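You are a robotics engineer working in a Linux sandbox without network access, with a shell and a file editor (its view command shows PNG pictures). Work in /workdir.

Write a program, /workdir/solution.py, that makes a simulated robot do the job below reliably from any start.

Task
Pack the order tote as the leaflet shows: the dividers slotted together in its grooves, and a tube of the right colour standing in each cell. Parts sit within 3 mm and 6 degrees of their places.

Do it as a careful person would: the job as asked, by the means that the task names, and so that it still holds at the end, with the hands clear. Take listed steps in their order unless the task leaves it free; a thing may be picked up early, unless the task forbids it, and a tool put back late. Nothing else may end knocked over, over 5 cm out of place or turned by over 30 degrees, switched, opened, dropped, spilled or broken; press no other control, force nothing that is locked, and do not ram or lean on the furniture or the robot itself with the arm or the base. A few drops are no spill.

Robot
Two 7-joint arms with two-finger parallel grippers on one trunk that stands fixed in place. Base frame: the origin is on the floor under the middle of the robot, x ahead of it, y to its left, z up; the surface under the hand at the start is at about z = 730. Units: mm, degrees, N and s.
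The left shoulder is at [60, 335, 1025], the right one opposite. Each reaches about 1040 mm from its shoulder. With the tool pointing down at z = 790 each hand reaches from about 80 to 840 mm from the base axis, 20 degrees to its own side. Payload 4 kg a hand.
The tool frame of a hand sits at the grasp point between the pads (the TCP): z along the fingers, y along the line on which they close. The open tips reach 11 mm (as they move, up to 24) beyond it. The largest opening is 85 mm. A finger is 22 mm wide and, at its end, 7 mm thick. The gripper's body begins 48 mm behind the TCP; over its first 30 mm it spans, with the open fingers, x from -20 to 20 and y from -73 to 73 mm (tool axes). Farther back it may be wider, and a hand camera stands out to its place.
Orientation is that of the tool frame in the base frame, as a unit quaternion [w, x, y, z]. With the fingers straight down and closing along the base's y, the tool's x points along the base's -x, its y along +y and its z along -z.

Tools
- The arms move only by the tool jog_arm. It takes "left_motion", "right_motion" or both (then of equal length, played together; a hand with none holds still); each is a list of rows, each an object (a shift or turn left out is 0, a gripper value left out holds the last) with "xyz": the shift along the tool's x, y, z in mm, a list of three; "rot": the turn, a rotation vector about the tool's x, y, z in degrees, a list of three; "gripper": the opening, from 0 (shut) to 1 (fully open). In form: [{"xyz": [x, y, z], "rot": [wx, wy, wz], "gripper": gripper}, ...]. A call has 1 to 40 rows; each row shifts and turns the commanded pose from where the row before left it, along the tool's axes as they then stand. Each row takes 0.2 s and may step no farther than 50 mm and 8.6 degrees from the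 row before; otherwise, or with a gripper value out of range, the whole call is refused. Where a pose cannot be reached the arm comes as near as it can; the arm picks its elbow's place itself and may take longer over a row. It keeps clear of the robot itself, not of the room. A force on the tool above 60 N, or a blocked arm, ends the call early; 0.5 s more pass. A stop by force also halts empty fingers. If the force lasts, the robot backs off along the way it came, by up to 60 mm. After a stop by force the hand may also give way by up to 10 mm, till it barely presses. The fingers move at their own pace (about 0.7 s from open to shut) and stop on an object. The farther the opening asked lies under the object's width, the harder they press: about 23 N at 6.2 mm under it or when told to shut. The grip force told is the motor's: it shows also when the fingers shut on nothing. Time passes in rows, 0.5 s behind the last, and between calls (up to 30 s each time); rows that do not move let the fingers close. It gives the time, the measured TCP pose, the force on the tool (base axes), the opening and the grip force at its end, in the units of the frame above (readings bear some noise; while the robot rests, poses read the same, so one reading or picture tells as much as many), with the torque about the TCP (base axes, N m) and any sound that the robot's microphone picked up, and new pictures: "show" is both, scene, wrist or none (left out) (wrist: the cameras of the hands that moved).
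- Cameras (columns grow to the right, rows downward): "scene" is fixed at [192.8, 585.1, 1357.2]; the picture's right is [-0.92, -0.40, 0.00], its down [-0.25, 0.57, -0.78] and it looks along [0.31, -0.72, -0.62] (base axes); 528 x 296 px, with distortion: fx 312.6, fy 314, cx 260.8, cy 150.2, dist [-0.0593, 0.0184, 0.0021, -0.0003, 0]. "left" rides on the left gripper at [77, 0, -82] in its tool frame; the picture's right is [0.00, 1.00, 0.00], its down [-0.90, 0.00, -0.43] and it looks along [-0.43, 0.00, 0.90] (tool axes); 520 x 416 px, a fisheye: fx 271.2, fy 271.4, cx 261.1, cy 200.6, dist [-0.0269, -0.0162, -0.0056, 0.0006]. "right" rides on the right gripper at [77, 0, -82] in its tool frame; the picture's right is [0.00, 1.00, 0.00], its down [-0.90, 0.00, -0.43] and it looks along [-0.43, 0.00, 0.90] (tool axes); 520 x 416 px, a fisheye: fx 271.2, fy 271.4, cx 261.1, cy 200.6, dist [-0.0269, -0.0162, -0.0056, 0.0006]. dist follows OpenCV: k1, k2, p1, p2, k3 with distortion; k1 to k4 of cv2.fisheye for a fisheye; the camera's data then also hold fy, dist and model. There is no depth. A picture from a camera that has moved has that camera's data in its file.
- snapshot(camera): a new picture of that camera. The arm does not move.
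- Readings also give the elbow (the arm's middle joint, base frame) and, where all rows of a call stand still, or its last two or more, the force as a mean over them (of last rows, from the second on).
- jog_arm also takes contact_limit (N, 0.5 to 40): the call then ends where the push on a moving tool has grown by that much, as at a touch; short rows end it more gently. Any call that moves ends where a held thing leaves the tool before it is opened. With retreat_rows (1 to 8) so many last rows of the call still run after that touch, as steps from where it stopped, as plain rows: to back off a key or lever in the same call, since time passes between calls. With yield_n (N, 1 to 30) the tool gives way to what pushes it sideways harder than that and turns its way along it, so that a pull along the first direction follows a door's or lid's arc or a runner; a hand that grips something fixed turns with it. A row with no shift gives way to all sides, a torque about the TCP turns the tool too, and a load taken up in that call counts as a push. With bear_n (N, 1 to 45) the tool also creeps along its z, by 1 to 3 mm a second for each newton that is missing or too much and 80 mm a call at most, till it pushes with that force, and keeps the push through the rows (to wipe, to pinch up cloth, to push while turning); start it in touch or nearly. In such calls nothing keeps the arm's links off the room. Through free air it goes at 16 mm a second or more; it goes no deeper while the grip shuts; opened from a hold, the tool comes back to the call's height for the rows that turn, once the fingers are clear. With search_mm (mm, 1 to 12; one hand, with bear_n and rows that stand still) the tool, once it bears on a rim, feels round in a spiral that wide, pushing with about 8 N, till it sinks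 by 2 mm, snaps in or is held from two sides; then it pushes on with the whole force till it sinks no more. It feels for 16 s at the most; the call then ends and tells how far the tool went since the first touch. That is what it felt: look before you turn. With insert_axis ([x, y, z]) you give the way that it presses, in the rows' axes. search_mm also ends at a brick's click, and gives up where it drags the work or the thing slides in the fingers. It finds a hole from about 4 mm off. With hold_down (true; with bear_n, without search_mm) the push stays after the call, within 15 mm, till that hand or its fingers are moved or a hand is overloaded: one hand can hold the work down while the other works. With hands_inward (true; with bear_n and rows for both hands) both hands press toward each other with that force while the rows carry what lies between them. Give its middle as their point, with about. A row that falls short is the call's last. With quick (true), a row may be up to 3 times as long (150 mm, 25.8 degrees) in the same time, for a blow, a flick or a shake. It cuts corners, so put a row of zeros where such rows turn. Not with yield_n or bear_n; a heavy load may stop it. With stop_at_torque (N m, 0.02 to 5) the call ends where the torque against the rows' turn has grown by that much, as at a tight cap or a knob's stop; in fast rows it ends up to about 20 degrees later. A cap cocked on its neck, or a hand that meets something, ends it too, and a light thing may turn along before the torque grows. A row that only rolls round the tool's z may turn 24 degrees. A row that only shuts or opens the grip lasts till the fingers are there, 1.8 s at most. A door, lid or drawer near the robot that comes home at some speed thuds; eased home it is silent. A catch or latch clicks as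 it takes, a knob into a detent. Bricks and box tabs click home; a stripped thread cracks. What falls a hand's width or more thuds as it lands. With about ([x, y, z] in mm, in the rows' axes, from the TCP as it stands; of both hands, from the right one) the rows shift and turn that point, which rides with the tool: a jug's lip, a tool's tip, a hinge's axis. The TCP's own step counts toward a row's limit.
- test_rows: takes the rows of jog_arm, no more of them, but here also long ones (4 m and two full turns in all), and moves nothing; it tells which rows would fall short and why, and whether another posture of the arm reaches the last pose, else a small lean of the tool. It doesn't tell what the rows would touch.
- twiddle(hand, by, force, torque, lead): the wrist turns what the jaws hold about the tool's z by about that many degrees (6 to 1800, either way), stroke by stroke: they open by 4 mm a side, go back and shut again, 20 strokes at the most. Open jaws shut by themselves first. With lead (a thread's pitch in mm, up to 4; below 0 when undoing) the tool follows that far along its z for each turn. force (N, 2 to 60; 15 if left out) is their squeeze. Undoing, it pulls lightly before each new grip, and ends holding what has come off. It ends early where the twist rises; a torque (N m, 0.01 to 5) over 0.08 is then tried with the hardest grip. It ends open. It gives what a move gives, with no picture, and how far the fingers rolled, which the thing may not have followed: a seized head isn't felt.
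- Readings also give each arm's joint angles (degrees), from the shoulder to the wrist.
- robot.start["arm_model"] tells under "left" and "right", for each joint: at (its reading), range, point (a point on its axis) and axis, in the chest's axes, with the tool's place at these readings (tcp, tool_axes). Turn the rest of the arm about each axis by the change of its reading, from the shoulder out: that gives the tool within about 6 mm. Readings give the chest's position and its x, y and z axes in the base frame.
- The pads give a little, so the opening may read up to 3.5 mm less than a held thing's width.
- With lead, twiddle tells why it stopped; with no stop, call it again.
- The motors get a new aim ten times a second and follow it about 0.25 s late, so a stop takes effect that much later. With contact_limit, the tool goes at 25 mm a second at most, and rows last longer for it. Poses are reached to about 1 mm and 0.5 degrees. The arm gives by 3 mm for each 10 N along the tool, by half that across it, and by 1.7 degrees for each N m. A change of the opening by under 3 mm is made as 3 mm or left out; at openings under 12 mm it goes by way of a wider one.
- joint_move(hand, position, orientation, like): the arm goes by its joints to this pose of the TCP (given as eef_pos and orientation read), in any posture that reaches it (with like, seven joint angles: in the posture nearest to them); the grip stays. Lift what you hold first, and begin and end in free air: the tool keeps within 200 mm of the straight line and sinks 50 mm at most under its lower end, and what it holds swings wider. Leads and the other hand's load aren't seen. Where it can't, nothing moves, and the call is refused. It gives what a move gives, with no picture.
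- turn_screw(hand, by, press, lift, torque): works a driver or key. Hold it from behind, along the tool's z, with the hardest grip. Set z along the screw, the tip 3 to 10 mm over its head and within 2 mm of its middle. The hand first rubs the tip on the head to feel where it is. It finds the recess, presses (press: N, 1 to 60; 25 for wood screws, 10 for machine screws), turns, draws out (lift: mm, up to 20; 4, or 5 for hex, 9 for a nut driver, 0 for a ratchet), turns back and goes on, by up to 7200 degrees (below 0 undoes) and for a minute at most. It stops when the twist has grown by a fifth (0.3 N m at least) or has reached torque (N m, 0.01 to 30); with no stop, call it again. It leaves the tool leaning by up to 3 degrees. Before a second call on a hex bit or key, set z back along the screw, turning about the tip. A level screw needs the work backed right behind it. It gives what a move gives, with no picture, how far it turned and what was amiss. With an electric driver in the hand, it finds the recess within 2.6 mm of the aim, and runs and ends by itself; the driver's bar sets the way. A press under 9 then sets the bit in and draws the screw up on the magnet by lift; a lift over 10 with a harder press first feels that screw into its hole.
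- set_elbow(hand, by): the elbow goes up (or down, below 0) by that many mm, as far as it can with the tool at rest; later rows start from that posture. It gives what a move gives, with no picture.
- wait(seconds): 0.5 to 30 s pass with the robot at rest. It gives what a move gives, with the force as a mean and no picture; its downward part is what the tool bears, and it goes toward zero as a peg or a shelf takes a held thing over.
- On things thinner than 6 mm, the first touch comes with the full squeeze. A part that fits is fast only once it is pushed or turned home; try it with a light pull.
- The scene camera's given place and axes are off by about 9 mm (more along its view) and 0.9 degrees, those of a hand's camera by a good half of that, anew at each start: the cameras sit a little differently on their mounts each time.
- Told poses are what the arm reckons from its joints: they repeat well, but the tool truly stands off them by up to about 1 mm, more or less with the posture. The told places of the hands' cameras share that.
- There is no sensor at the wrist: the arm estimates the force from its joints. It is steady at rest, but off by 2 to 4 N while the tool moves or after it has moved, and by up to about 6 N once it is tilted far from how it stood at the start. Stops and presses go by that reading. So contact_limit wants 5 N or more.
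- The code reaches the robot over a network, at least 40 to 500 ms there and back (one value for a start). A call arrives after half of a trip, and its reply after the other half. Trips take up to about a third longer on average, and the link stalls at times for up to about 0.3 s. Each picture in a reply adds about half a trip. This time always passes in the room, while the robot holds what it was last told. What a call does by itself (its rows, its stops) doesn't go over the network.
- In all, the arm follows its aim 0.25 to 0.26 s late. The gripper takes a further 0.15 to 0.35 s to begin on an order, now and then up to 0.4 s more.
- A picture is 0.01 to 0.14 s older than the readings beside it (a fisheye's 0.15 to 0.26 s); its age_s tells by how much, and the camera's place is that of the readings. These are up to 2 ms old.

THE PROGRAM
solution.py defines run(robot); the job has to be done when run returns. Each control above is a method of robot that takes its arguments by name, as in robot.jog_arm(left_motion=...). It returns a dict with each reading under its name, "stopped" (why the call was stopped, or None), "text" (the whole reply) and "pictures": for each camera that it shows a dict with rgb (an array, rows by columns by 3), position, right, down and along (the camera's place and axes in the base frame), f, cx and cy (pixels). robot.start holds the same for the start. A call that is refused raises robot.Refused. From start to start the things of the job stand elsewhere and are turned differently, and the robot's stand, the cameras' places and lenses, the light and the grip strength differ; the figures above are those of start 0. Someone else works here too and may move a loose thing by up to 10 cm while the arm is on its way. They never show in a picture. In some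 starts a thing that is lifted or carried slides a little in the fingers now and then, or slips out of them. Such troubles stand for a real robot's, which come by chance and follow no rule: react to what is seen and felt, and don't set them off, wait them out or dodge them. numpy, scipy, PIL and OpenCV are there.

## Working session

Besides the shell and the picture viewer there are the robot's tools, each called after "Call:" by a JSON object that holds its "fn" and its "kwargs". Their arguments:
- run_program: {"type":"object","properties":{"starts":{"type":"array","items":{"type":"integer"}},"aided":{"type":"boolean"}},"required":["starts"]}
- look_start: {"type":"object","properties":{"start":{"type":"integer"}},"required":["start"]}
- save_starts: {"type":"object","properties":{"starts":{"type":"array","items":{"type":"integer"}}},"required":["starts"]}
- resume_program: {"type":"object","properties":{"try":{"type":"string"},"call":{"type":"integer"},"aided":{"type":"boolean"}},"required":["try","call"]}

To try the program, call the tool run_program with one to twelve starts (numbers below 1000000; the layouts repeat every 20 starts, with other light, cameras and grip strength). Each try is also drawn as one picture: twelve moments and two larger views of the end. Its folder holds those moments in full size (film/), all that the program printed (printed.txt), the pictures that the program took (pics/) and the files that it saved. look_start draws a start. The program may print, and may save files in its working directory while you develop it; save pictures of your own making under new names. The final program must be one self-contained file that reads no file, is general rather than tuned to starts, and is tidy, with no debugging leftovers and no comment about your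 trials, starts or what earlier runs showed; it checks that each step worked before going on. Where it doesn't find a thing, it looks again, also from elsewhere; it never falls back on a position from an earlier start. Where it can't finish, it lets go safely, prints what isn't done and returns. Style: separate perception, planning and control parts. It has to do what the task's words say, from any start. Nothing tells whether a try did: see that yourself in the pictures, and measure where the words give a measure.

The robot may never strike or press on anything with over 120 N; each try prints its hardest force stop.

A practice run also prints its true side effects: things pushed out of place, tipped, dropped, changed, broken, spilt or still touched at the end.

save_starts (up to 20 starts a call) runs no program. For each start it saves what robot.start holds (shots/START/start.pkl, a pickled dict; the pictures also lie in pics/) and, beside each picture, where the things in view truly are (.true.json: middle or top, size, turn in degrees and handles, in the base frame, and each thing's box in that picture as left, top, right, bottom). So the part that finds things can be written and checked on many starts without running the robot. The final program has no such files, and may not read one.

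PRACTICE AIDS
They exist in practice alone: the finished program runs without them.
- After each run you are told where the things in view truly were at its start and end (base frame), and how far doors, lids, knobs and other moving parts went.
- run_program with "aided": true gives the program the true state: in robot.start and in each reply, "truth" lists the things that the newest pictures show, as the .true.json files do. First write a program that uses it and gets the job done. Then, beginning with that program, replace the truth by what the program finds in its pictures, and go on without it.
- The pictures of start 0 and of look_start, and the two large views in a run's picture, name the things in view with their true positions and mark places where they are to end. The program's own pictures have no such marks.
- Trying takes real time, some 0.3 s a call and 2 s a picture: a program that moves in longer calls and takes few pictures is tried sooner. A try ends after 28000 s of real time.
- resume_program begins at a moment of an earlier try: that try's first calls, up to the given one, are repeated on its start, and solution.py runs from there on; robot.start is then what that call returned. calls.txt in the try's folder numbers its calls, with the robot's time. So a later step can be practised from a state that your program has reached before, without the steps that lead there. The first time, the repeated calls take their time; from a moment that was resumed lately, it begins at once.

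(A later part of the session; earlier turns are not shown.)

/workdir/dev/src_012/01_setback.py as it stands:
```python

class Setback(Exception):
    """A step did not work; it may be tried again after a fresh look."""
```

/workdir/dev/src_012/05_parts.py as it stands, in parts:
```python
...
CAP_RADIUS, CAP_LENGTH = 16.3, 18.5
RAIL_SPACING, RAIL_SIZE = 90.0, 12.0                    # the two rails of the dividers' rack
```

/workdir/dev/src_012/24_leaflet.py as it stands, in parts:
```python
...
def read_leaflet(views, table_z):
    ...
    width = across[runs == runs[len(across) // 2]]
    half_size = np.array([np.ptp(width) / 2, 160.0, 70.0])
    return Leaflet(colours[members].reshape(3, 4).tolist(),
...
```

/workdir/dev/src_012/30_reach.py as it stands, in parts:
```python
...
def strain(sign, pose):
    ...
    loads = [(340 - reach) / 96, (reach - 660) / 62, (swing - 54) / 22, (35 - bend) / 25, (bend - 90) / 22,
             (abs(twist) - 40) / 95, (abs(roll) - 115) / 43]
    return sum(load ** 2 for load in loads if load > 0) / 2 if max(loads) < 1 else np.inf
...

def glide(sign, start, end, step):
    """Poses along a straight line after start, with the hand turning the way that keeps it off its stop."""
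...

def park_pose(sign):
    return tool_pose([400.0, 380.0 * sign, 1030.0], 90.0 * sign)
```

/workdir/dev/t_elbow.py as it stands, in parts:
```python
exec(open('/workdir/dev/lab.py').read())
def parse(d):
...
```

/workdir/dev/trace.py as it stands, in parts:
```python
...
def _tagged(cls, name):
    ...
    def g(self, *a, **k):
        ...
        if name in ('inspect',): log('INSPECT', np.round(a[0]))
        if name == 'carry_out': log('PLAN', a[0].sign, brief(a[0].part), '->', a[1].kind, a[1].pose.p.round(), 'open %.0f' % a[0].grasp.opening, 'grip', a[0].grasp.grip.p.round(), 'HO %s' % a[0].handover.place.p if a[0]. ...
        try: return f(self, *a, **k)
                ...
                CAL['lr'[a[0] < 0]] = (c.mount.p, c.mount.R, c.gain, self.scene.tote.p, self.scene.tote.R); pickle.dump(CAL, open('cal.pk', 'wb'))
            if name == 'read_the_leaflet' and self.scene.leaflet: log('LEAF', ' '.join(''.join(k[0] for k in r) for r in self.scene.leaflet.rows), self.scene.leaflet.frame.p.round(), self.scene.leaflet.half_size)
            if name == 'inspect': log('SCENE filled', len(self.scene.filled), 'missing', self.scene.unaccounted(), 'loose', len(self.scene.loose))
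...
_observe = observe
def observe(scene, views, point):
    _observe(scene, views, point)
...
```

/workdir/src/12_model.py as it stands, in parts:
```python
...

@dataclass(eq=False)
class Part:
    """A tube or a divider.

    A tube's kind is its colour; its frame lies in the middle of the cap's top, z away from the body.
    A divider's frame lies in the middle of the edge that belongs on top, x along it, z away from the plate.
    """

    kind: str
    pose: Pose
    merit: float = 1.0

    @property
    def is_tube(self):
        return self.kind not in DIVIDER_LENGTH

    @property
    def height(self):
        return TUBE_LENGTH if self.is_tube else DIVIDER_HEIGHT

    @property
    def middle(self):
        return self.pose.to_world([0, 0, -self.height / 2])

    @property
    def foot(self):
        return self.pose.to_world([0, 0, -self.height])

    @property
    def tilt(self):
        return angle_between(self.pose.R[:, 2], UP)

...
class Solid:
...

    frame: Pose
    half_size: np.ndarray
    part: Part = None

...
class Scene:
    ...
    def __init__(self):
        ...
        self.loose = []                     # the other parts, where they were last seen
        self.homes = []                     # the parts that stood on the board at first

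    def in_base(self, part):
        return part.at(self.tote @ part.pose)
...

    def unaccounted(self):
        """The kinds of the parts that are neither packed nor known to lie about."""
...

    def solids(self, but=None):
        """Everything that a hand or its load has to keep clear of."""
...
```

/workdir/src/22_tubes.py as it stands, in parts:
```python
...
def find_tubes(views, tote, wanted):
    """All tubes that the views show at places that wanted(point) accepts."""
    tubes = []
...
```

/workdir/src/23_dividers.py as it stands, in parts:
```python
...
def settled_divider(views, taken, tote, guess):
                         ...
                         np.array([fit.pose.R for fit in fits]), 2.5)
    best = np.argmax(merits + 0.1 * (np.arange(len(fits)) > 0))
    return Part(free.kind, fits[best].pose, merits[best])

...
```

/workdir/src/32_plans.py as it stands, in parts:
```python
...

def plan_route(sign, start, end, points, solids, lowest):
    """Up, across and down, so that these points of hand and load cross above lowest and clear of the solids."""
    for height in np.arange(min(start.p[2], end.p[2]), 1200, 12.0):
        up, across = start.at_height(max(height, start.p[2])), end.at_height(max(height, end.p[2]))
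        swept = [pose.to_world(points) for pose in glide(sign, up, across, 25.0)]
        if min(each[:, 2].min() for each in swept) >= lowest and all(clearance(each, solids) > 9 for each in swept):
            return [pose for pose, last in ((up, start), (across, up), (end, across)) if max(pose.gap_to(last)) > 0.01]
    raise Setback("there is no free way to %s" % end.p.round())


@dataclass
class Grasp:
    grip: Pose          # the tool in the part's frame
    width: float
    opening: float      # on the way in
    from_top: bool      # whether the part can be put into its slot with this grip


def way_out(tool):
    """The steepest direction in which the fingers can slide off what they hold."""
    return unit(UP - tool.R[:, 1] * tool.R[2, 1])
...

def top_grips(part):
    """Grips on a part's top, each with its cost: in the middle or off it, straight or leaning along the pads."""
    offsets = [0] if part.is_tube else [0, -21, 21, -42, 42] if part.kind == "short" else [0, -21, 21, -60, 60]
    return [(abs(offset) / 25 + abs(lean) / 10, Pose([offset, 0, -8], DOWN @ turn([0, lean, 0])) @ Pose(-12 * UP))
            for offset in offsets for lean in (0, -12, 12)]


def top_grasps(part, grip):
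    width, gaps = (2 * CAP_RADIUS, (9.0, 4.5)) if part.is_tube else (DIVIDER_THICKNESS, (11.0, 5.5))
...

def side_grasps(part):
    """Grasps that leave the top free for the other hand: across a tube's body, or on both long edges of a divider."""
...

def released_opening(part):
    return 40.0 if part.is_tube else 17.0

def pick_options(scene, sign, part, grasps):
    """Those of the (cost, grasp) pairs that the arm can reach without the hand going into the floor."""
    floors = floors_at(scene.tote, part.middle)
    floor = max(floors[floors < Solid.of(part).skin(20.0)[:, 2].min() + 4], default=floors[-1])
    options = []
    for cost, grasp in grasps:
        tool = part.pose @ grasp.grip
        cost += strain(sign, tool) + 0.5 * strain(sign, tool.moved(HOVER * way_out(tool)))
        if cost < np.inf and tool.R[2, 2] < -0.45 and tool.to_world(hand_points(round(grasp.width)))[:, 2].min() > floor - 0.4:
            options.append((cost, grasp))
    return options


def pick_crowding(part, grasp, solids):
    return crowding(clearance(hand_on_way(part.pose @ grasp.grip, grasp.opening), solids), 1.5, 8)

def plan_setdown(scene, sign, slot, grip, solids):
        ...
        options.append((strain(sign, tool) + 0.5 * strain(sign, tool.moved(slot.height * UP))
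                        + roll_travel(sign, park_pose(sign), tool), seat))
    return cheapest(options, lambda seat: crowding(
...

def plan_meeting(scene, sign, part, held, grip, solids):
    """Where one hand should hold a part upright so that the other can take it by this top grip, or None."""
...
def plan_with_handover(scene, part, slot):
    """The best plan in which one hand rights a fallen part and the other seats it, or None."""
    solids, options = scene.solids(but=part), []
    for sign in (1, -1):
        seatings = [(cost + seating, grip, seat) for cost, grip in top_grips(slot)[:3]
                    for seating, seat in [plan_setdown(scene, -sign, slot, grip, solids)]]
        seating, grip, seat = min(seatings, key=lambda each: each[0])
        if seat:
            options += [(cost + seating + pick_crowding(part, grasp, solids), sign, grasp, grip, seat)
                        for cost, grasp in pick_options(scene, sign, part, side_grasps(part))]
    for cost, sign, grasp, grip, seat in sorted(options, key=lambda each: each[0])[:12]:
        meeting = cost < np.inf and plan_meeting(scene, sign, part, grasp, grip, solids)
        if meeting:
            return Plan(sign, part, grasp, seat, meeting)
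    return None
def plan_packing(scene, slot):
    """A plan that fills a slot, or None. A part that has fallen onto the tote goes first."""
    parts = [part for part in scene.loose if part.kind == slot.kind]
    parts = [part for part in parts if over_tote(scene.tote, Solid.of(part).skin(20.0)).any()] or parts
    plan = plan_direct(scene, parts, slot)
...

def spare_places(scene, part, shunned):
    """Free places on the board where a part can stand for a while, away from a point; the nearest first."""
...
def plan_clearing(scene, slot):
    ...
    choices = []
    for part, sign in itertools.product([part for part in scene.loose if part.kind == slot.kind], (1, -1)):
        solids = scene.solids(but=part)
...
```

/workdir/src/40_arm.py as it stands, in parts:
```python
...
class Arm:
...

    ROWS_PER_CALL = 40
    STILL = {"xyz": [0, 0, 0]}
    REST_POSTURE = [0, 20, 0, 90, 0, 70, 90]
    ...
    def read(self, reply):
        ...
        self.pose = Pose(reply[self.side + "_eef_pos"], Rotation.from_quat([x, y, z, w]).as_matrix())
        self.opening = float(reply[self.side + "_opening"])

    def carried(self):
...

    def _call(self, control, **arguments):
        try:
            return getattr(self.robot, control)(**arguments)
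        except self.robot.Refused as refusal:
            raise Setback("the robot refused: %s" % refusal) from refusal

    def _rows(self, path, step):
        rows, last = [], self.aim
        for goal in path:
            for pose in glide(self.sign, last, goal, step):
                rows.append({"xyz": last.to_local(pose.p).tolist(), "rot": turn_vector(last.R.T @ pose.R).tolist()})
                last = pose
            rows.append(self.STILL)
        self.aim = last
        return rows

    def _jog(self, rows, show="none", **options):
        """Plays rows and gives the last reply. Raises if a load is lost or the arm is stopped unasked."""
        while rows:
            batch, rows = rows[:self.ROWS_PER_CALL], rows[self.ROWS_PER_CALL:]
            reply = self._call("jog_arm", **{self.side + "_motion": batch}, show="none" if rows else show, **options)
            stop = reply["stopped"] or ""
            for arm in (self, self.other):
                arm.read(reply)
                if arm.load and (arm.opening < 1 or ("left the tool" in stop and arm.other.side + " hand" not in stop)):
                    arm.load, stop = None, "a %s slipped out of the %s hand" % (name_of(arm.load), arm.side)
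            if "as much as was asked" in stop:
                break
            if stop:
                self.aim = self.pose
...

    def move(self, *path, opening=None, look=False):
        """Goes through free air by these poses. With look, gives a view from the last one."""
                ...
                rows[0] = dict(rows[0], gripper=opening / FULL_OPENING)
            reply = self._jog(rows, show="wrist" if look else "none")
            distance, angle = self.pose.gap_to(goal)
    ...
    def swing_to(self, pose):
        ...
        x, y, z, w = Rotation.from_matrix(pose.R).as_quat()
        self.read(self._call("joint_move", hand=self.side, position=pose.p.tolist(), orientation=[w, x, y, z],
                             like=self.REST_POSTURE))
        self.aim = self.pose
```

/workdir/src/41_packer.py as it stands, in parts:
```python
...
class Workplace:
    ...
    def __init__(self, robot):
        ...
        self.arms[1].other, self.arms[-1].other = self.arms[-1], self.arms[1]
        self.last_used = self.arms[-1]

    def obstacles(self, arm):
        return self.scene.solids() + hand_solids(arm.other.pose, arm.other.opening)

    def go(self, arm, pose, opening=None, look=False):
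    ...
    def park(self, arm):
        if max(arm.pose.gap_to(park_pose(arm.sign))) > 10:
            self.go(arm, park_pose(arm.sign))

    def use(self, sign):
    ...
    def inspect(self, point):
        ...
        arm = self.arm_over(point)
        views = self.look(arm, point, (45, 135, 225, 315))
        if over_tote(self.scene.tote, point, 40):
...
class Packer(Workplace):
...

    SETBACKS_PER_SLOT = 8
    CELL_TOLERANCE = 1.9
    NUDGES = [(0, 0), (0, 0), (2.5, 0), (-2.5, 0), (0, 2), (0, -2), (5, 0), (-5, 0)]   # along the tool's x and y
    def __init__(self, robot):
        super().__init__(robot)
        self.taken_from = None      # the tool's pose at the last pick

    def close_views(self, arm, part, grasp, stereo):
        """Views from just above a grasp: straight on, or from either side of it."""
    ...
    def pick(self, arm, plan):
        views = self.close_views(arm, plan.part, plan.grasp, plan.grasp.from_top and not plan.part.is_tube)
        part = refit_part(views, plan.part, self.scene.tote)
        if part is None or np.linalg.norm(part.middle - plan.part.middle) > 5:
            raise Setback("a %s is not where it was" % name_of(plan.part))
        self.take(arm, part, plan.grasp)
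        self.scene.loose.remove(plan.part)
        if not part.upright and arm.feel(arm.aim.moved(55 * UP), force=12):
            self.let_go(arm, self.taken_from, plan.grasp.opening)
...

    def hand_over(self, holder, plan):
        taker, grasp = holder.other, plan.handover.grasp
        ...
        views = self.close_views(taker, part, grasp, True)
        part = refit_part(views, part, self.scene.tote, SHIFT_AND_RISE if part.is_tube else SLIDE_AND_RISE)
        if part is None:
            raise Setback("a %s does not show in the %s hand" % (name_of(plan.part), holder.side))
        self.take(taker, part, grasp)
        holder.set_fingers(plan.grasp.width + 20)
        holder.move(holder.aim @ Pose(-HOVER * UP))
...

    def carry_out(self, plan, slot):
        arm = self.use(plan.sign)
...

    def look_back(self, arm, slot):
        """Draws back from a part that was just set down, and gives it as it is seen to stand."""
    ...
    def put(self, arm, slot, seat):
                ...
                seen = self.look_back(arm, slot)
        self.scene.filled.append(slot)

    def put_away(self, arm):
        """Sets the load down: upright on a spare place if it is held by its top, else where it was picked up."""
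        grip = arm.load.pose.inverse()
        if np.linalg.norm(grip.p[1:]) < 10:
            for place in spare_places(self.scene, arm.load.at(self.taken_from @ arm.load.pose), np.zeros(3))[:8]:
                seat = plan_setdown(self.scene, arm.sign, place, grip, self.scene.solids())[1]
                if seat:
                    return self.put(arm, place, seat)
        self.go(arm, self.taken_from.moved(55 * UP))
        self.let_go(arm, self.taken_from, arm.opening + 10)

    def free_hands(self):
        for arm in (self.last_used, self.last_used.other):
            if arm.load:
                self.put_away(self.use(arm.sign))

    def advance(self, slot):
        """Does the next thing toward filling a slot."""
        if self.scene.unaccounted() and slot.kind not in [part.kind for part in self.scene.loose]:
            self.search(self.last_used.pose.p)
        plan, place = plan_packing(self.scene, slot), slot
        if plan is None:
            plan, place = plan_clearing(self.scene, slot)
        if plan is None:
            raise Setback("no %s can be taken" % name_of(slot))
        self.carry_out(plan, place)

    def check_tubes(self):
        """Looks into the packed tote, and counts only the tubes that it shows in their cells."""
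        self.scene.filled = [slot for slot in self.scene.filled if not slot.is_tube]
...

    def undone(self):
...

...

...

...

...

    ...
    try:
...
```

```bash
cd /workdir && grep -n "INSPECT\|SCENE" runs/015_start302/log.txt | head -8; ls runs/015_start302/v*inspect.pkl | head -12 | tr '\n' ' '; cat > dev/t1.py <<'E'
exec(open('/workdir/dev/lab.py').read())
d='015_start302'; C=cams(d); vs=views(d,'r_inspect',C['r'])[:4]; tote=C['r'].tote
print([v.name for v in vs])
P=Part('long',Pose([545,-225,787],turn(90*UP)))
taken=[np.zeros(v.card.shape,np.float32) for v in vs]
for q in (P,refit_divider(vs,P,tote,SLIDE),refit_divider(vs,P,tote)):
    print(q.middle,q.tilt,q.merit,plate_merit(vs,taken,tote,'long',q.middle[None],q.pose.R[None],2.5))
ims=[]
for v in vs:
    for im in (canvas(v,2),cv2.resize(np.repeat((v.card*255).astype(np.uint8)[...,None],3,2),None,fx=2,fy=2)):
        dots(im,v.project(P.pose.to_world(plate_border('long',6).points)),(0,0,255))
        c=(v.project(P.middle)*2).astype(int); im=cv2.copyMakeBorder(im,300,300,300,300,0)
        ims.append(im[c[1]+300-170:c[1]+300+170,c[0]+300-190:c[0]+300+190])
sheet(ims[0::2]+ims[1::2],4)
E
rm -f viz/a.png; python3 dev/t1.py
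```

```text
25:INSPECT [ 469. -214.  793.]
31:SCENE filled 0 missing ['green', 'green', 'blue', 'blue', 'blue', 'red', 'red', 'red', 'red', 'yellow', 'yellow', 'yellow'] loose 5
32:INSPECT [469. 266. 793.]
39:SCENE filled 0 missing [] loose 17
249:INSPECT [488.  27. 793.]
255:SCENE filled 13 missing ['green'] loose 3
256:INSPECT [318. 260. 915.]
262:SCENE filled 13 missing ['green'] loose 3
runs/015_start302/v022_r_inspect.pkl runs/015_start302/v023_r_inspect.pkl runs/015_start302/v024_r_inspect.pkl runs/015_start302/v025_r_inspect.pkl runs/015_start302/v027_l_inspect.pkl runs/015_start302/v028_l_inspect.pkl runs/015_start302/v029_l_inspect.pkl runs/015_start302/v030_l_inspect.pkl runs/015_start302/v198_l_inspect.pkl runs/015_start302/v199_l_inspect.pkl runs/015_start302/v200_l_inspect.pkl runs/015_start302/v201_l_inspect.pkl ['v022_r_inspect', 'v023_r_inspect', 'v024_r_inspect', 'v025_r_inspect']
[ 545. -225.  763.] 0.0 1.0 [0.6]
[ 544.43 -223.89  763.  ] 0.0 0.6178571428571429 [0.55]
[ 545.84 -225.01  761.45] 2.1135167467072358 0.8379310344827586 [0.65]
```

View /workdir/viz/a.png

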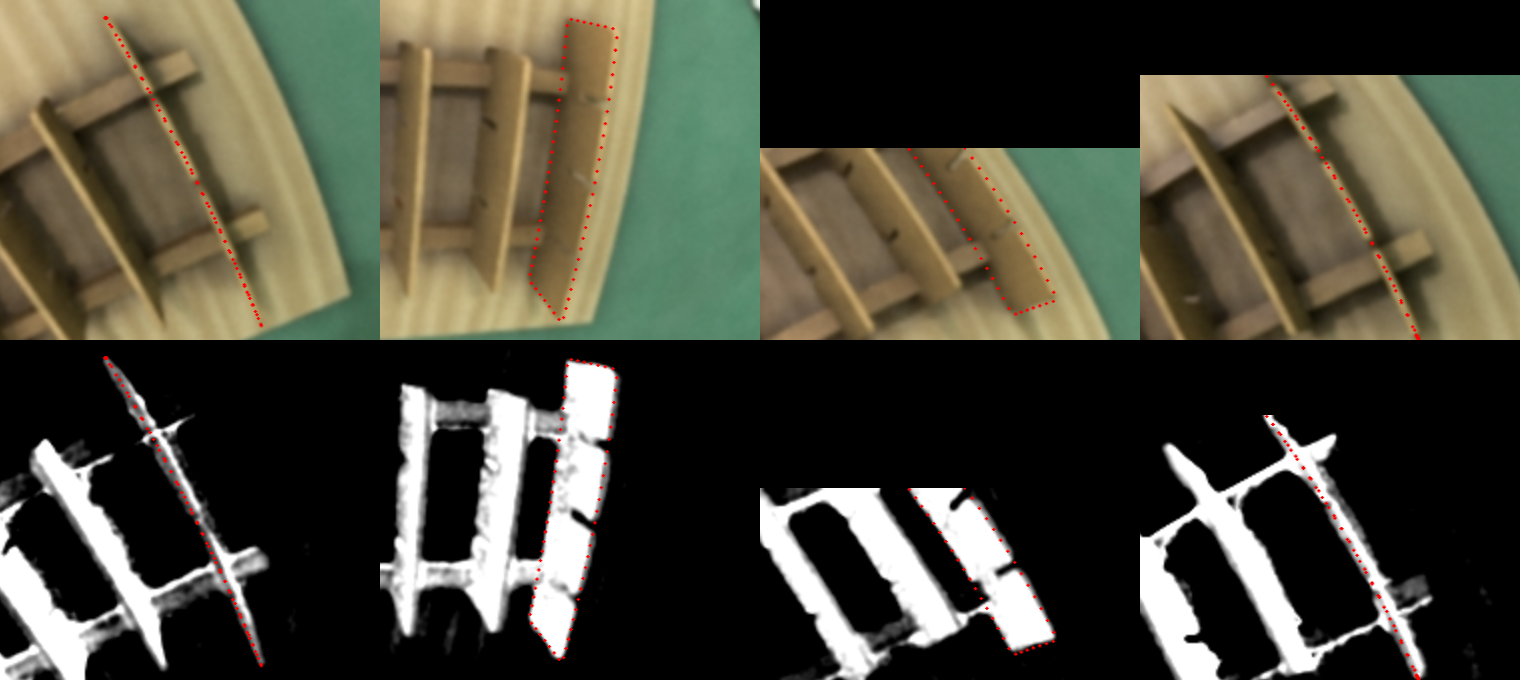

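```bash
cd /workdir && for d in 013_start200 013_start202 013_start211 013_start213 012_start10*; do grep -H -B3 -A1 -E "^  #[0-9]+ [lr] t[0-9]+ \[ *[-0-9.]+ +[-0-9.]+ +11[0-9][0-9]" runs/$d/log.txt 2>/dev/null | cut -c1-200 | sed 's/runs.//; s/.log.txt//; s/  */ /g' | head -12; done | head -40; grep -c "slipped" runs/013*/log.txt; grep -A22 "HO \[" runs/013_start213/log.txt | cut -c1-170 | sed 's/  */ /g' | head -24
```

```text
013_start200- #177 l t409 [453.6 -2.5 814.7] y-173 [ 2. -9. 0.] o33.2 F [-1. 6. 3.] J [ 47 40 4 97 7 38 -57] E [ 246 135 1348] 
013_start200- #178 l t412 [453.4 -6.5 867. ] y-173 [ 1. -9. 0.] o33.2 F [ 1. 2. -4.] J [ 47 35 4 94 7 46 -56] E [ 228 156 1369] 
013_start200- #179 l t417 [422.5 8.5 973.8] y-101 [-88. 17. 0.] o33.2 F [ 2. -0. -1.] J [-23 62 -38 110 -66 62 -24] E [ 397 482 1225] 
013_start200: #180 r t420 [ 378. 5.2 1100.1] y-100 o85.2 F [ 0. -2. -1.] J [42 21 -8 71 3 88 32] E [ 175 -235 1418] PIC hand_over 
013_start200: #181 r t421 [ 378. 5.3 1100.3] y-100 o85.2 F [-0. -2. -1.] J [42 21 -8 71 3 88 32] E [ 175 -236 1418] 
013_start200- #182 r t422 [ 382. 6.9 1099.5] y-100 o85.2 F [-0. -1. -2.] J [41 21 -8 70 3 88 32] E [ 178 -234 1417] PIC hand_over 
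runs/013_start200/log.txt:0
runs/013_start202/log.txt:0
runs/013_start208/log.txt:2
runs/013_start211/log.txt:1
runs/013_start213/log.txt:0
runs/013_start218/log.txt:1
```

```bash
cd /workdir && cp -r src dev/src_014 && cat > /tmp/e.py <<'E'
exec(open('/workdir/dev/ed.py').read())
# ---- model
sub('05_parts.py','''RAIL_SPACING, RAIL_SIZE = 90.0, 12.0                    # the two rails of the dividers' rack
''','''RAIL_SPACING, RAIL_SIZE = 90.0, 12.0                    # the two rails of the dividers' rack
ROOM_ON_THE_RIGHT = 570.0                               # from the tote; the bench ends at a wall on that side
''')
between('12_model.py','    def solids(self, but=None):',None,'''    def tote_walls(self):
        walls = []
        for axis, side in itertools.product((0, 1), (-1, 1)):
            middle, half = -RIM_OVER_BOARD / 2 * UP, np.array([*TOTE_OUTER, RIM_OVER_BOARD / 2])
            half[axis] = (TOTE_OUTER[axis] - TOTE_INNER[axis]) / 2
            middle[axis] = side * (TOTE_INNER[axis] + half[axis])
            walls.append(Solid(self.tote @ Pose(middle), half))
        return walls

    def solids(self, but=None):
        """Everything that a hand or its load has to keep clear of."""
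        if self.tote is None:
            return []
        wall = Solid(Pose(self.tote.p - [0, ROOM_ON_THE_RIGHT + 1000, 0]), np.full(3, 1000.0))
        return ([Solid.of(part) for part in self.parts() if part is not but] + self.tote_walls() + self.rails()
                + [wall] + ([self.leaflet.stand] if self.leaflet else []))


''')
sub('24_leaflet.py','''    frame: Pose
    half_size: np.ndarray
''','''    stand: Solid
''')
between('24_leaflet.py','    half_size = np.array([np.ptp',None,'''    stand = Solid(sheet @ Pose([width.mean(), 145.0, -70.0]), np.array([np.ptp(width) / 2, 160.0, 70.0]))
    return Leaflet(colours[members].reshape(3, 4).tolist(), stand)


''')
sub('23_dividers.py','''    best = np.argmax(merits + 0.1 * (np.arange(len(fits)) > 0))
''','''    best = np.argmax(merits + [0.1 * (fit is not free) + 0.1 * fit.upright for fit in fits])
''')
# ---- observe
between('25_observe.py','def observe(',None,'''def is_phantom(part, solids):
    """Whether a tube would stand in the middle of one of the solids, so that it cannot be there."""
    return part.is_tube and any(Solid.of(part).gaps(solid.skin(8.0)).min() < -7 for solid in solids
                                if solid.gaps(part.middle) < TUBE_LENGTH)


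def enter(scene, part):
    """Enters a part that was just seen: as packed, as a better sight of a known one, or as a new one."""
    slot = scene.slot_of(part)
    if slot:
        scene.filled += [slot] * (slot not in scene.filled)
        return
    same = [other for other in scene.loose
            if other.is_tube == part.is_tube and np.linalg.norm(other.pose.p - part.pose.p) < 25]
    others = [Solid.of(other) for other in scene.parts() if other not in same]
    if all(part.merit > other.merit for other in same) and not is_phantom(part, others + scene.tote_walls()):
        scene.loose = [other for other in scene.loose if other not in same] + [part]


def observe(scene, views, point):
    """Enters what several views of a point show around it, and strikes out what they no longer show there."""
    def covered(place, radius, count):
        return (np.linalg.norm((place - point)[:2]) < radius and scene.leaflet.stand.gaps(place) > 5
                and sum(bool(view.sees(place)) for view in views) >= count)

    scene.loose = [part for part in scene.loose
                   if not (covered(part.pose.p, 170, 3) if part.is_tube else covered(part.middle, 125, 3))]
    for place in [scene.in_base(slot) for slot in scene.slots if not slot.is_tube and slot not in scene.filled]:
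        if covered(place.pose.p, 170, 2) and shown_at(views, place, scene.tote):
            enter(scene, place)
    known = [part for part in scene.parts() if not part.is_tube]
    kinds = [kind for kind in scene.unaccounted() if kind in DIVIDER_LENGTH]
    for part in find_dividers(views, scene.tote, point, 210, known, kinds) if kinds and len(views) > 2 else []:
        if covered(part.middle, 160, 3):
            enter(scene, part)
    for part in find_tubes(views, scene.tote, lambda place: covered(place, 240, 2)):
        enter(scene, part)


''')
sub('22_tubes.py','''    """All tubes that the views show at places that wanted(point) accepts."""''','''    """All tubes that the views show at places that wanted(point) accepts, the surest first."""''')
# ---- reach
sub('30_reach.py','(abs(twist) - 40) / 95','(abs(twist) - 40) / 85')
sub('30_reach.py','''def glide(sign''','''def elbow_stray(sign, pose, elbow):
    """How far the elbow stands out of the upright plane through shoulder and wrist."""
    shoulder = SHOULDER * [1, sign, 1]
    return abs((elbow - shoulder) @ unit(np.cross(UP, pose.p - WRIST_TO_TCP * pose.R[:, 2] - shoulder)))


def glide(sign''')
between('30_reach.py','def park_pose',None,'''def easy_way(sign, start, end):
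    """The poses from start to end, with an upright one between them where that spares the wrist."""
    def effort(way):
        worst = max(strain(sign, pose) for leg in zip(way, way[1:]) for pose in glide(sign, *leg, 25.0))
        return min(worst, 5.0) + 0.15 * len(way)

    roll = (posture(sign, start)[-1] + posture(sign, end)[-1]) / 2
    middle = min((tool_pose((start.p + end.p) / 2, yaw) for yaw in range(0, 360, 15)),
                 key=lambda pose: abs(posture(sign, pose)[-1] - roll))
    return min([start, end], [start, middle, end], key=effort)


def park_pose(sign, tote):
    return tool_pose([400.0, 420.0 * sign + (tote.p[1] if tote else 0.0), 1030.0], 90.0 * sign)


''')
# ---- plans
between('32_plans.py','def plan_route(','@dataclass\nclass Grasp','''def plan_route(sign, start, end, points, solids, lowest):
    """Up, across and down, so that these points of hand and load cross above lowest and clear of the solids."""
    ceiling, margin = 1200.0, 9.0
    solids = [solid for solid in solids if solid.gaps(start.at_height(ceiling).to_world(points)).min() > margin]
    way = easy_way(sign, start, end)
    for height in np.arange(min(start.p[2], end.p[2]), ceiling, 12.0):
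        raised = [pose.at_height(max(height, pose.p[2])) for pose in way]
        swept = [pose.to_world(points) for leg in zip(raised, raised[1:]) for pose in glide(sign, *leg, 25.0)]
        if all(each[:, 2].min() >= lowest for each in swept) and all(clearance(each, solids) > margin for each in swept):
            return [pose for last, pose in zip([start] + raised, raised + [end]) if max(pose.gap_to(last)) > 0.01]
    raise Setback("there is no free way to %s" % end.p.round())


def obstacles(scene, sign, part):
    """What an arm that fetches a part has to keep clear of, with the other hand parked."""
    parked = Solid(park_pose(-sign, scene.tote) @ Pose([20, 0, -180]), np.array([115.0, 100.0, 230.0]))
    return scene.solids(but=part) + [parked]


''')
between('32_plans.py','def top_grips(','def top_grasps(','''def top_grips(part):
    """Grips on a part's top, the cheapest first: in the middle or off it, straight or leaning along the pads."""
    offsets = {"short": (21, 42, 52), "long": (21, 60, 73)}.get(part.kind, ())
    return sorted([(abs(x) / 25 + abs(lean) / 10, Pose([x, 0, -8], DOWN @ turn([0, lean, 0])) @ Pose(-12 * UP))
                   for x in (0, *offsets, *np.negative(offsets)) for lean in (0, -12, 12)], key=lambda pair: pair[0])


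''')
between('32_plans.py','def side_grasps(','def released_opening(','''def grasp_around(point, entry, closing, lean, depth, width, gap):
    """The grasp whose tips go in along entry to this depth past a point, all in the part's frame."""
    R = np.column_stack([np.cross(closing, entry), closing, entry]) @ turn([0, lean, 0])
    return Grasp(Pose(point, R) @ Pose((depth - finger_reach(width)) * UP), width, width + 2 * gap, False)


def side_grasps(part):
    """Grasps that leave the top free for the other hand: across a tube's body, or on both long edges of a divider."""
    down = part.pose.R.T @ -UP
    if part.is_tube:
        width, gaps, depths = 2 * TUBE_RADIUS, (7.5, 4.5), (14.0, 10.0)
        places = [(abs(depth - 44) / 30, -depth * UP) for depth in (44, 54, 36)]
        entries = [(abs(roll) / 25, level(heading(down) + roll)) for roll in (0, -25, 25)]
    else:
        width, gaps, depths = DIVIDER_HEIGHT, (5.5, 3.5), (8.0, DIVIDER_THICKNESS / 2)
        places = [(0.1 * k, np.array([side * x, 0, -DIVIDER_HEIGHT / 2])) for side in (-1, 1)
                  for k, x in enumerate((56, 65, 74) if part.kind == "long" else (46, 54))]
        entries = [(0.0, np.array([0, np.copysign(1, down[1]), 0]))]
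    return [(aside + rolled + abs(lean) / 30 + 0.5 * deep + 0.6 * wide,
             grasp_around(place, entry, flip * (np.cross(UP, entry) if part.is_tube else UP), lean,
                          depths[deep], width, gaps[wide]))
            for (aside, place), (rolled, entry), flip, lean, deep, wide
            in itertools.product(places, entries, (-1, 1), (0, -20, 20), (0, 1), (0, 1))]


def end_grasps(part):
    """Grasps on both ends of a tube, which reach it even where it lies close along something."""
    down, gap = heading(part.pose.R.T @ -UP), (FULL_OPENING - TUBE_LENGTH) / 2
    return [(1.5 + abs(roll) / 40, grasp_around(-TUBE_LENGTH / 2 * UP, level(down + roll), flip * UP, 0, 6, TUBE_LENGTH, gap))
            for roll in (0, -15, 15, -30, 30, -45, 45) for flip in (-1, 1) if part.is_tube]


''')
between('32_plans.py','def pick_options(','def pick_crowding(','''def pick_options(scene, sign, part, grasps):
    """Those of the (cost, grasp) pairs that the arm can reach above the floor. One that has failed costs more."""
    floors = floors_at(scene.tote, part.middle)
    floor = max(floors[floors < Solid.of(part).skin(20.0)[:, 2].min() + 4], default=floors[-1])
    options = []
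    for cost, grasp in grasps:
        tool = part.pose @ grasp.grip
        cost += strain(sign, tool) + 0.5 * strain(sign, tool.moved(HOVER * way_out(tool)))
        if cost < np.inf and tool.R[2, 2] < -0.45:
            if tool.to_world(hand_points(round(grasp.width)))[:, 2].min() > floor - 0.4:
                options.append((cost + 0.7 * sum(max(tool.gap_to(other)) < 12 for other in scene.failed), grasp))
    return options


''')
sub('12_model.py','''        self.homes = []                     # the parts that stood on the board at first
''','''        self.homes = []                     # the parts that stood on the board at first
        self.failed = []                    # the tool's poses in picks that have not led to a packed part
''')
sub('32_plans.py','roll_travel(sign, park_pose(sign), tool)','roll_travel(sign, park_pose(sign, scene.tote), tool)')
between('32_plans.py','@dataclass\nclass Plan:','def plan_meeting(','''@dataclass
class Plan:
    """How a part gets to a place, which is a slot or a spare one. With a handover, the other arm seats it."""

    sign: int
    part: Part
    grasp: Grasp
    place: Part
    seat: Pose          # of the tool at the place; both are in the tote's frame
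    handover: Handover = None


def plan_direct(scene, parts, place):
    """The best plan in which one hand takes one of the parts by its top and seats it, or None."""
    best = (np.inf, None)
    for (cost, grip), sign, part in itertools.product(top_grips(place), (1, -1), parts):
        options = pick_options(scene, sign, part, top_grasps(part, grip)) if cost < best[0] else []
        if not options or cost + min(pair[0] for pair in options) >= best[0]:
            continue
        solids = obstacles(scene, sign, part)
        seating, seat = plan_setdown(scene, sign, place, grip, solids)
        if seat:
            tool, far_side = scene.tote @ seat, sign * (part.pose.p[1] - scene.tote.p[1]) < 0
            picking, grasp = cheapest([(more + roll_travel(sign, part.pose @ grasp.grip, tool), grasp)
                                       for more, grasp in options], lambda grasp: pick_crowding(part, grasp, solids))
            cost += seating + picking + np.linalg.norm(part.pose.p - tool.p) / 1000 + 0.6 * far_side
            best = (cost, Plan(sign, part, grasp, place, seat)) if cost < best[0] else best
    return best[1]


''')
sub('32_plans.py','''    solids, options = scene.solids(but=part), []
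    for sign in (1, -1):
        seatings = [(cost + seating, grip, seat) for cost, grip in top_grips(slot)[:3]
                    for seating, seat in [plan_setdown(scene, -sign, slot, grip, solids)]]
        seating, grip, seat = min(seatings, key=lambda each: each[0])
        if seat:
            options += [(cost + seating + pick_crowding(part, grasp, solids), sign, grasp, grip, seat)
''','''    solids, options = scene.solids(but=part), []
    for sign in (1, -1):
        seatings = [(cost + seating, grip, seat) for cost, grip in top_grips(slot)[:5]
                    for seating, seat in [plan_setdown(scene, -sign, slot, grip, solids)]]
        seating, grip, seat = min(seatings, key=lambda each: each[0])
        if seat:
            around = obstacles(scene, sign, part)
            options += [(cost + seating + pick_crowding(part, grasp, around), sign, grasp, grip, seat)
''')
sub('32_plans.py','return Plan(sign, part, grasp, seat, meeting)','return Plan(sign, part, grasp, slot, seat, meeting)')
between('32_plans.py','def spare_places(',None,'''def spare_places(scene, part, shunned, lying=False):
    """Free places on the board where a part can stay for a while, away from some points; the nearest first."""
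    solids = scene.solids(but=part)
    if part.is_tube:
        corners = [[x * TOTE_OUTER[0], y * TOTE_OUTER[1]] for x in (-1, 1) for y in (-1, 1)]
        board = cv2.convexHull(np.float32(corners + [home.pose.p[:2] for home in scene.homes]))
        middles = plane_grid(Pose([0, 0, (TUBE_RADIUS if lying else TUBE_LENGTH / 2) - RIM_OVER_BOARD]), 450, 450, 18)
        places = [part.at(Pose(middle, turn([0, angle, 0])) @ Pose(TUBE_LENGTH / 2 * UP))
                  for middle in middles.reshape(-1, 3) if cv2.pointPolygonTest(board, middle[:2].tolist(), False) >= 0
                  for angle in ((-90, 90) if lying else (0,))]
        room, distance = (35, 0) if lying else (18, 90)
    else:
        places = [part.at(home.pose) for home in scene.homes if not (home.is_tube or lying)]
        solids, room, distance = [solid for solid in solids if solid.part], 8, 30
    free = []
    for place in places:
        there = scene.in_base(place)
        if (not over_tote(scene.tote, there.middle) and clearance(Solid.of(there).skin(12.0), solids) > room
                and all(np.linalg.norm(there.middle - point) > distance for point in shunned)):
            free.append((np.linalg.norm(there.middle - part.middle), place))
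    return [place for _, place in sorted(free, key=lambda pair: pair[0])]


def plan_shift(scene, part, place):
    """The best plan in which one hand moves a lying tube and lays it down again, or None."""
    options = []
    for sign in (1, -1):
        for cost, grasp in pick_options(scene, sign, part, side_grasps(part) + end_grasps(part)):
            spin = min(spins(place), key=lambda spin: (place.pose @ spin @ grasp.grip).R[2, 2])
            seat = place.pose @ spin @ grasp.grip
            options.append((cost + strain(sign, scene.tote @ seat), Plan(sign, part, grasp, place, seat)))

    def room(plan):
        solids, laid = obstacles(scene, plan.sign, part), scene.tote @ plan.seat @ plan.grasp.grip.inverse()
        return pick_crowding(part, plan.grasp, solids) + pick_crowding(part.at(laid), plan.grasp, solids)

    return cheapest(options, room)[1]


def plan_aside(scene, part, shunned):
    """A plan that moves a part to a spare place, upright if it can be; or None."""
    plans = itertools.chain(
        (plan_direct(scene, [part], place) for place in spare_places(scene, part, shunned)[:5]),
        (plan_shift(scene, part, place) for place in spare_places(scene, part, shunned, lying=True)[:12]))
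    return next(filter(None, plans), None)


def plan_clearing(scene, slot):
    """A plan that makes a part for this slot easier to get at, by moving it or what is in the way; or None."""
    choices = []
    for part, sign in itertools.product([part for part in scene.loose if part.kind == slot.kind], (1, -1)):
        grasps = [(cost + more, grasp) for cost, grip in top_grips(part) for more, grasp in top_grasps(part, grip)]
        solids = obstacles(scene, sign, part)
        for cost, grasp in pick_options(scene, sign, part, grasps + side_grasps(part) + end_grasps(part)):
            points = hand_on_way(part.pose @ grasp.grip, grasp.opening)
            hit = [solid.part for solid in solids if clearance(points, [solid]) < 2]
            if all(other in scene.loose for other in hit):
                cost += sum(1 if other.is_tube and other.upright else 3 for other in hit)
                choices += [(cost, mover, part) for mover in hit or [part]]
    tried = []
    for _, mover, part in sorted(choices, key=lambda choice: choice[0]):
        plan = None if mover in tried else plan_aside(scene, mover, [part.middle, mover.middle])
        if plan:
            return plan
        tried.append(mover)
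    return None


''')
# ---- arm
sub('40_arm.py','''    ROWS_PER_CALL = 40
''','''    ROWS_PER_CALL = 10
    ELBOW_PLAY = 75.0
''')
sub('40_arm.py','''        self.opening = float(reply[self.side + "_opening"])
''','''        self.opening, self.elbow = float(reply[self.side + "_opening"]), np.array(reply[self.side + "_elbow"])
''')
between('40_arm.py','    def _call(self','    def _rows(','''    def _call(self, control, **arguments):
        """Makes a call and gives its reply. Raises if it is refused, a load is lost or the arm is stopped unasked."""
        try:
            reply = getattr(self.robot, control)(**arguments)
        except self.robot.Refused as refusal:
            raise Setback("the robot refused: %s" % refusal) from refusal
        stop = reply["stopped"] or ""
        for arm in (self, self.other):
            arm.read(reply)
            if arm.load and (arm.opening < 1 or ("left the tool" in stop and arm.other.side + " hand" not in stop)):
                arm.load, stop = None, "a %s slipped out of the %s hand" % (name_of(arm.load), arm.side)
        if stop and "as much as was asked" not in stop:
            self.aim = self.pose
            raise Setback(stop)
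        return reply

''')
between('40_arm.py','    def _jog(self','    def move(','''    def _jog(self, rows, show="none", **options):
        return self._call("jog_arm", **{self.side + "_motion": rows}, show=show, **options)

    def _travel(self, rows, show):
        """Plays rows a few at a time. On a longer way the elbow is kept up, lest it swing out into the room."""
        for batch in np.array_split(rows, math.ceil(len(rows) / self.ROWS_PER_CALL)):
            if len(batch) > 5 and elbow_stray(self.sign, self.pose, self.elbow) > self.ELBOW_PLAY:
                self._call("set_elbow", hand=self.side, by=300)
            rows = rows[len(batch):]
            reply = self._jog(list(batch), show="none" if rows else show)
        return reply

''')
sub('40_arm.py','reply = self._jog(rows, show="wrist" if look else "none")','reply = self._travel(rows, "wrist" if look else "none")')
sub('40_arm.py','''        self.read(self._call("joint_move", hand=self.side, position=pose.p.tolist(), orientation=[w, x, y, z],
                             like=self.REST_POSTURE))
''','''        self._call("joint_move", hand=self.side, position=pose.p.tolist(), orientation=[w, x, y, z],
                   like=self.REST_POSTURE)
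''')
# ---- packer
sub('41_packer.py','''        if max(arm.pose.gap_to(park_pose(arm.sign))) > 10:
            self.go(arm, park_pose(arm.sign))
''','''        pose = park_pose(arm.sign, self.scene.tote)
        if max(arm.pose.gap_to(pose)) > 10:
            self.go(arm, pose)
''')
sub('41_packer.py','arm.swing_to(park_pose(arm.sign))','arm.swing_to(park_pose(arm.sign, None))')
sub('41_packer.py','''        self.last_used = self.arms[-1]

''','''        self.last_used = self.arms[-1]
        self.bearings = itertools.cycle((45, 70, 20))   # from where things are inspected; another after a setback
        self.bearing = next(self.bearings)

''')
sub('41_packer.py','views = self.look(arm, point, (45, 135, 225, 315))','views = self.look(arm, point, range(self.bearing, 360, 90))')
sub('41_packer.py','''    SETBACKS_PER_SLOT = 8
''','''    STEPS_PER_SLOT = 20
''')
sub('41_packer.py','''        self.taken_from = None      # the tool's pose at the last pick
''','''        self.taken_from = None      # the tool's pose at the last pick
        self.given_up = []
''')
sub('41_packer.py','''        views = self.close_views(arm, plan.part, plan.grasp, plan.grasp.from_top and not plan.part.is_tube)
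        part = refit_part(views, plan.part, self.scene.tote)
        if part is None or np.linalg.norm(part.middle - plan.part.middle) > 5:
            raise Setback("a %s is not where it was" % name_of(plan.part))
        self.take(arm, part, plan.grasp)
        self.scene.loose.remove(plan.part)
''','''        views = self.close_views(arm, plan.part, plan.grasp, plan.grasp.from_top and not plan.part.is_tube)
        part = refit_part(views, plan.part, self.scene.tote)
        self.scene.loose.remove(plan.part)
        if part is None or np.linalg.norm(part.middle - plan.part.middle) > 5:
            raise Setback("a %s is not where it was" % name_of(plan.part))
        self.take(arm, part, plan.grasp)
''')
sub('41_packer.py','''        part = refit_part(views, part, self.scene.tote, SHIFT_AND_RISE if part.is_tube else SLIDE_AND_RISE)
        if part is None:
            raise Setback("a %s does not show in the %s hand" % (name_of(plan.part), holder.side))
        self.take(taker, part, grasp)
''','''        seen = refit_part(views, part, self.scene.tote, SHIFT_AND_RISE if part.is_tube else SLIDE_AND_RISE)
        self.take(taker, seen or part, grasp)
''')
sub('41_packer.py','''    def hand_over(self, holder, plan):''','''    def lay_down(self, arm, tool, opening):
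        self.go(arm, tool.moved(55 * UP))
        self.let_go(arm, tool, opening)

    def hand_over(self, holder, plan):''')
between('41_packer.py','    def carry_out(','    def look_back(','')
between('41_packer.py','        self.scene.filled.append(slot)\n\n    def put_away','    def check_tubes(','''        self.scene.filled.append(slot)
        self.scene.failed = []

    def carry_out(self, plan):
        self.scene.failed.append(plan.part.pose @ plan.grasp.grip)
        arm = self.use(plan.sign)
        self.pick(arm, plan)
        if plan.handover:
            arm = self.hand_over(arm, plan)
        if plan.place.upright:
            self.put(arm, plan.place, plan.seat)
        else:
            self.lay_down(arm, self.scene.tote @ plan.seat, plan.grasp.opening)
            self.inspect(arm.pose.p)

    def put_away(self, arm):
        """Sets the load down: upright on a spare place if it is held by its top, else where it was picked up."""
        grip = arm.load.pose.inverse()
        if np.linalg.norm(grip.p[1:]) < 10:
            for place in spare_places(self.scene, arm.load.at(self.taken_from @ arm.load.pose), [])[:8]:
                seat = plan_setdown(self.scene, arm.sign, place, grip, obstacles(self.scene, arm.sign, None))[1]
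                if seat:
                    self.put(arm, place, seat)
                    return
        self.lay_down(arm, self.taken_from, min(arm.opening + 10, FULL_OPENING))

    def free_hands(self):
        for arm in (self.last_used, self.last_used.other):
            if arm.load:
                self.put_away(self.use(arm.sign))

    def give_up(self, slot, reason):
        """Leaves a cell empty and goes on with the others. Without a divider there is no going on."""
        if not slot.is_tube:
            raise Impasse("a %s %s" % (name_of(slot), reason))
        print("A %s %s." % (name_of(slot), reason))
        self.scene.slots.remove(slot)
        self.given_up.append(slot)

    def advance(self, slot):
        """Does the next thing toward filling a slot."""
        if not self.scene.has_loose(slot.kind):
            self.bearing = next(self.bearings)
            self.search(self.last_used.pose.p)
            if not self.scene.has_loose(slot.kind) and slot not in self.scene.filled:
                self.give_up(slot, "is nowhere to be found")
            return
        plan = plan_packing(self.scene, slot) or plan_clearing(self.scene, slot)
        if plan is None:
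            self.last_place = self.scene.has_loose(slot.kind)[0].middle
            raise Setback("no %s can be taken" % name_of(slot))
        self.carry_out(plan)

''')
between('41_packer.py','    def recover(','    def stand_down(','''    def recover(self, point):
        """Takes a fresh look after a setback near a point."""
        self.free_hands()
        self.bearing = next(self.bearings)
        self.inspect(self.scene.tote.p)
        if not over_tote(self.scene.tote, point):
            self.inspect(point)
        self.search(point)

    def pack(self):
        steps, trouble = Counter(), None
        while self.undone():
            slot = self.undone()[0]
            steps[slot] += 1
            try:
                if steps[slot] > self.STEPS_PER_SLOT:
                    self.give_up(slot, "could not be brought into its place")
                elif trouble is None:
                    self.advance(slot)
                else:
                    self.recover(trouble)
                    trouble = None
                if not self.undone():
                    self.check_tubes()
            except Setback as setback:
                print("Setback: %s." % setback)
                if trouble is None:
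                    trouble = self.last_used.pose.p if setback.place is None else setback.place

''')
sub('41_packer.py','''            self.last_place = self.scene.has_loose(slot.kind)[0].middle
            raise Setback("no %s can be taken" % name_of(slot))
''','''            raise Setback("no %s can be taken" % name_of(slot), self.scene.loose_of(slot.kind)[0].middle)
''')
sub('41_packer.py','has_loose','loose_of',0)
sub('12_model.py','''    def unaccounted(self):''','''    def loose_of(self, kind):
        return [part for part in self.loose if part.kind == kind]

    def unaccounted(self):''')
sub('32_plans.py','    parts = [part for part in scene.loose if part.kind == slot.kind]\n','    parts = scene.loose_of(slot.kind)\n')
sub('32_plans.py','itertools.product([part for part in scene.loose if part.kind == slot.kind], (1, -1))','itertools.product(scene.loose_of(slot.kind), (1, -1))')
between('41_packer.py','def run(robot):',None,'''def run(robot):
    packer = Packer(robot)
    try:
        packer.prepare()
        packer.pack()
    except (Setback, Impasse) as reason:
        print("Stopped: %s." % reason)
    packer.stand_down()
    missing = ", ".join(name_of(slot) for slot in packer.given_up + packer.undone())
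    if missing or not packer.scene.filled:
        print("Not finished. Still to be packed: %s." % (missing or "everything"))
    else:
        print("The tote is packed.")
''')
open('/workdir/src/01_setback.py','w').write('''class Setback(Exception):
    """A step did not work; it may be tried again after a fresh look at the place of the trouble."""

    def __init__(self, reason, place=None):
        super().__init__(reason)
        self.place = place


class Impasse(Exception):
    """The job cannot be finished."""


''')
# ---- dev harness
sub('/workdir/dev/trace.py',"'->', a[1].kind, a[1].pose.p.round()","'->', a[0].place.kind, a[0].place.pose.p.round()")
sub('/workdir/dev/trace.py',"self.scene.leaflet.frame.p.round(), self.scene.leaflet.half_size","self.scene.leaflet.stand.frame.p.round(), self.scene.leaflet.stand.half_size")
E
python3 /tmp/e.py && dev/build.sh dev/trace.py && cat dev/t_plan.py
```

```text
2125 solution.py
exec(open('/workdir/dev/lab.py').read())
from truth import truth
ROWS=[['red','red','blue','green'],['yellow','red','blue','blue'],['yellow','yellow','red','green']]
def true_scene(s):
    tr=truth(s); sc=Scene(); dv=[t for t in tr if 'div' in t['name']]; K=np.mean([t['centre'] for t in dv],0)
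    sc.tote=Pose([K[0]+35,K[1]+250,793]); sc.slots=packing_list(ROWS)
    for t in tr:
        c=np.array(t['centre'],float)
        if 'div' in t['name']: sc.loose.append(Part('long' if max(t['size'])>150 else 'short',Pose(c+24*UP,turn(90*UP))))
        elif c[2]>760: sc.loose.append(Part(t['name'].split()[0],Pose(c+38*UP)))
        else: sc.loose.append(Part(t['name'].split()[0],Pose(c+[38,0,0],frame_along(level(0)))))
    sc.homes=[sc.in_tote(p) for p in sc.loose if p.upright and abs(p.pose.p[2]-p.height-739)<2]
    if s==9:
        d='009_start9'; sc.leaflet=read_leaflet(views(d,'r_leaf',cams(d)['r']),730)
    return sc
if __name__=='__main__':
  for s in map(int,sys.argv[1:]):
    sc=true_scene(s); out=[]; t0=time.time()
    for slot in sc.slots:
        p=plan_packing(sc,slot)
        if p is None: out.append(slot.kind[0]+':NONE'); sc.filled.append(slot); continue
        y,l=yaw_and_lean((p.part.pose@p.grasp.grip).R); y2,l2=yaw_and_lean((sc.tote@p.seat).R)
        out.append('%s:%s%d>%d%s%s'%(slot.kind[0],'L' if p.sign>0 else 'R',round(y),round(y2),'/%d'%np.linalg.norm(l) if np.linalg.norm(l)>1 else '',' HO%s'%p.handover.place.p if p.handover else ''))
        sc.loose.remove(p.part); sc.filled.append(slot)
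    print(s,'%.0fs'%(time.time()-t0),*out)
```

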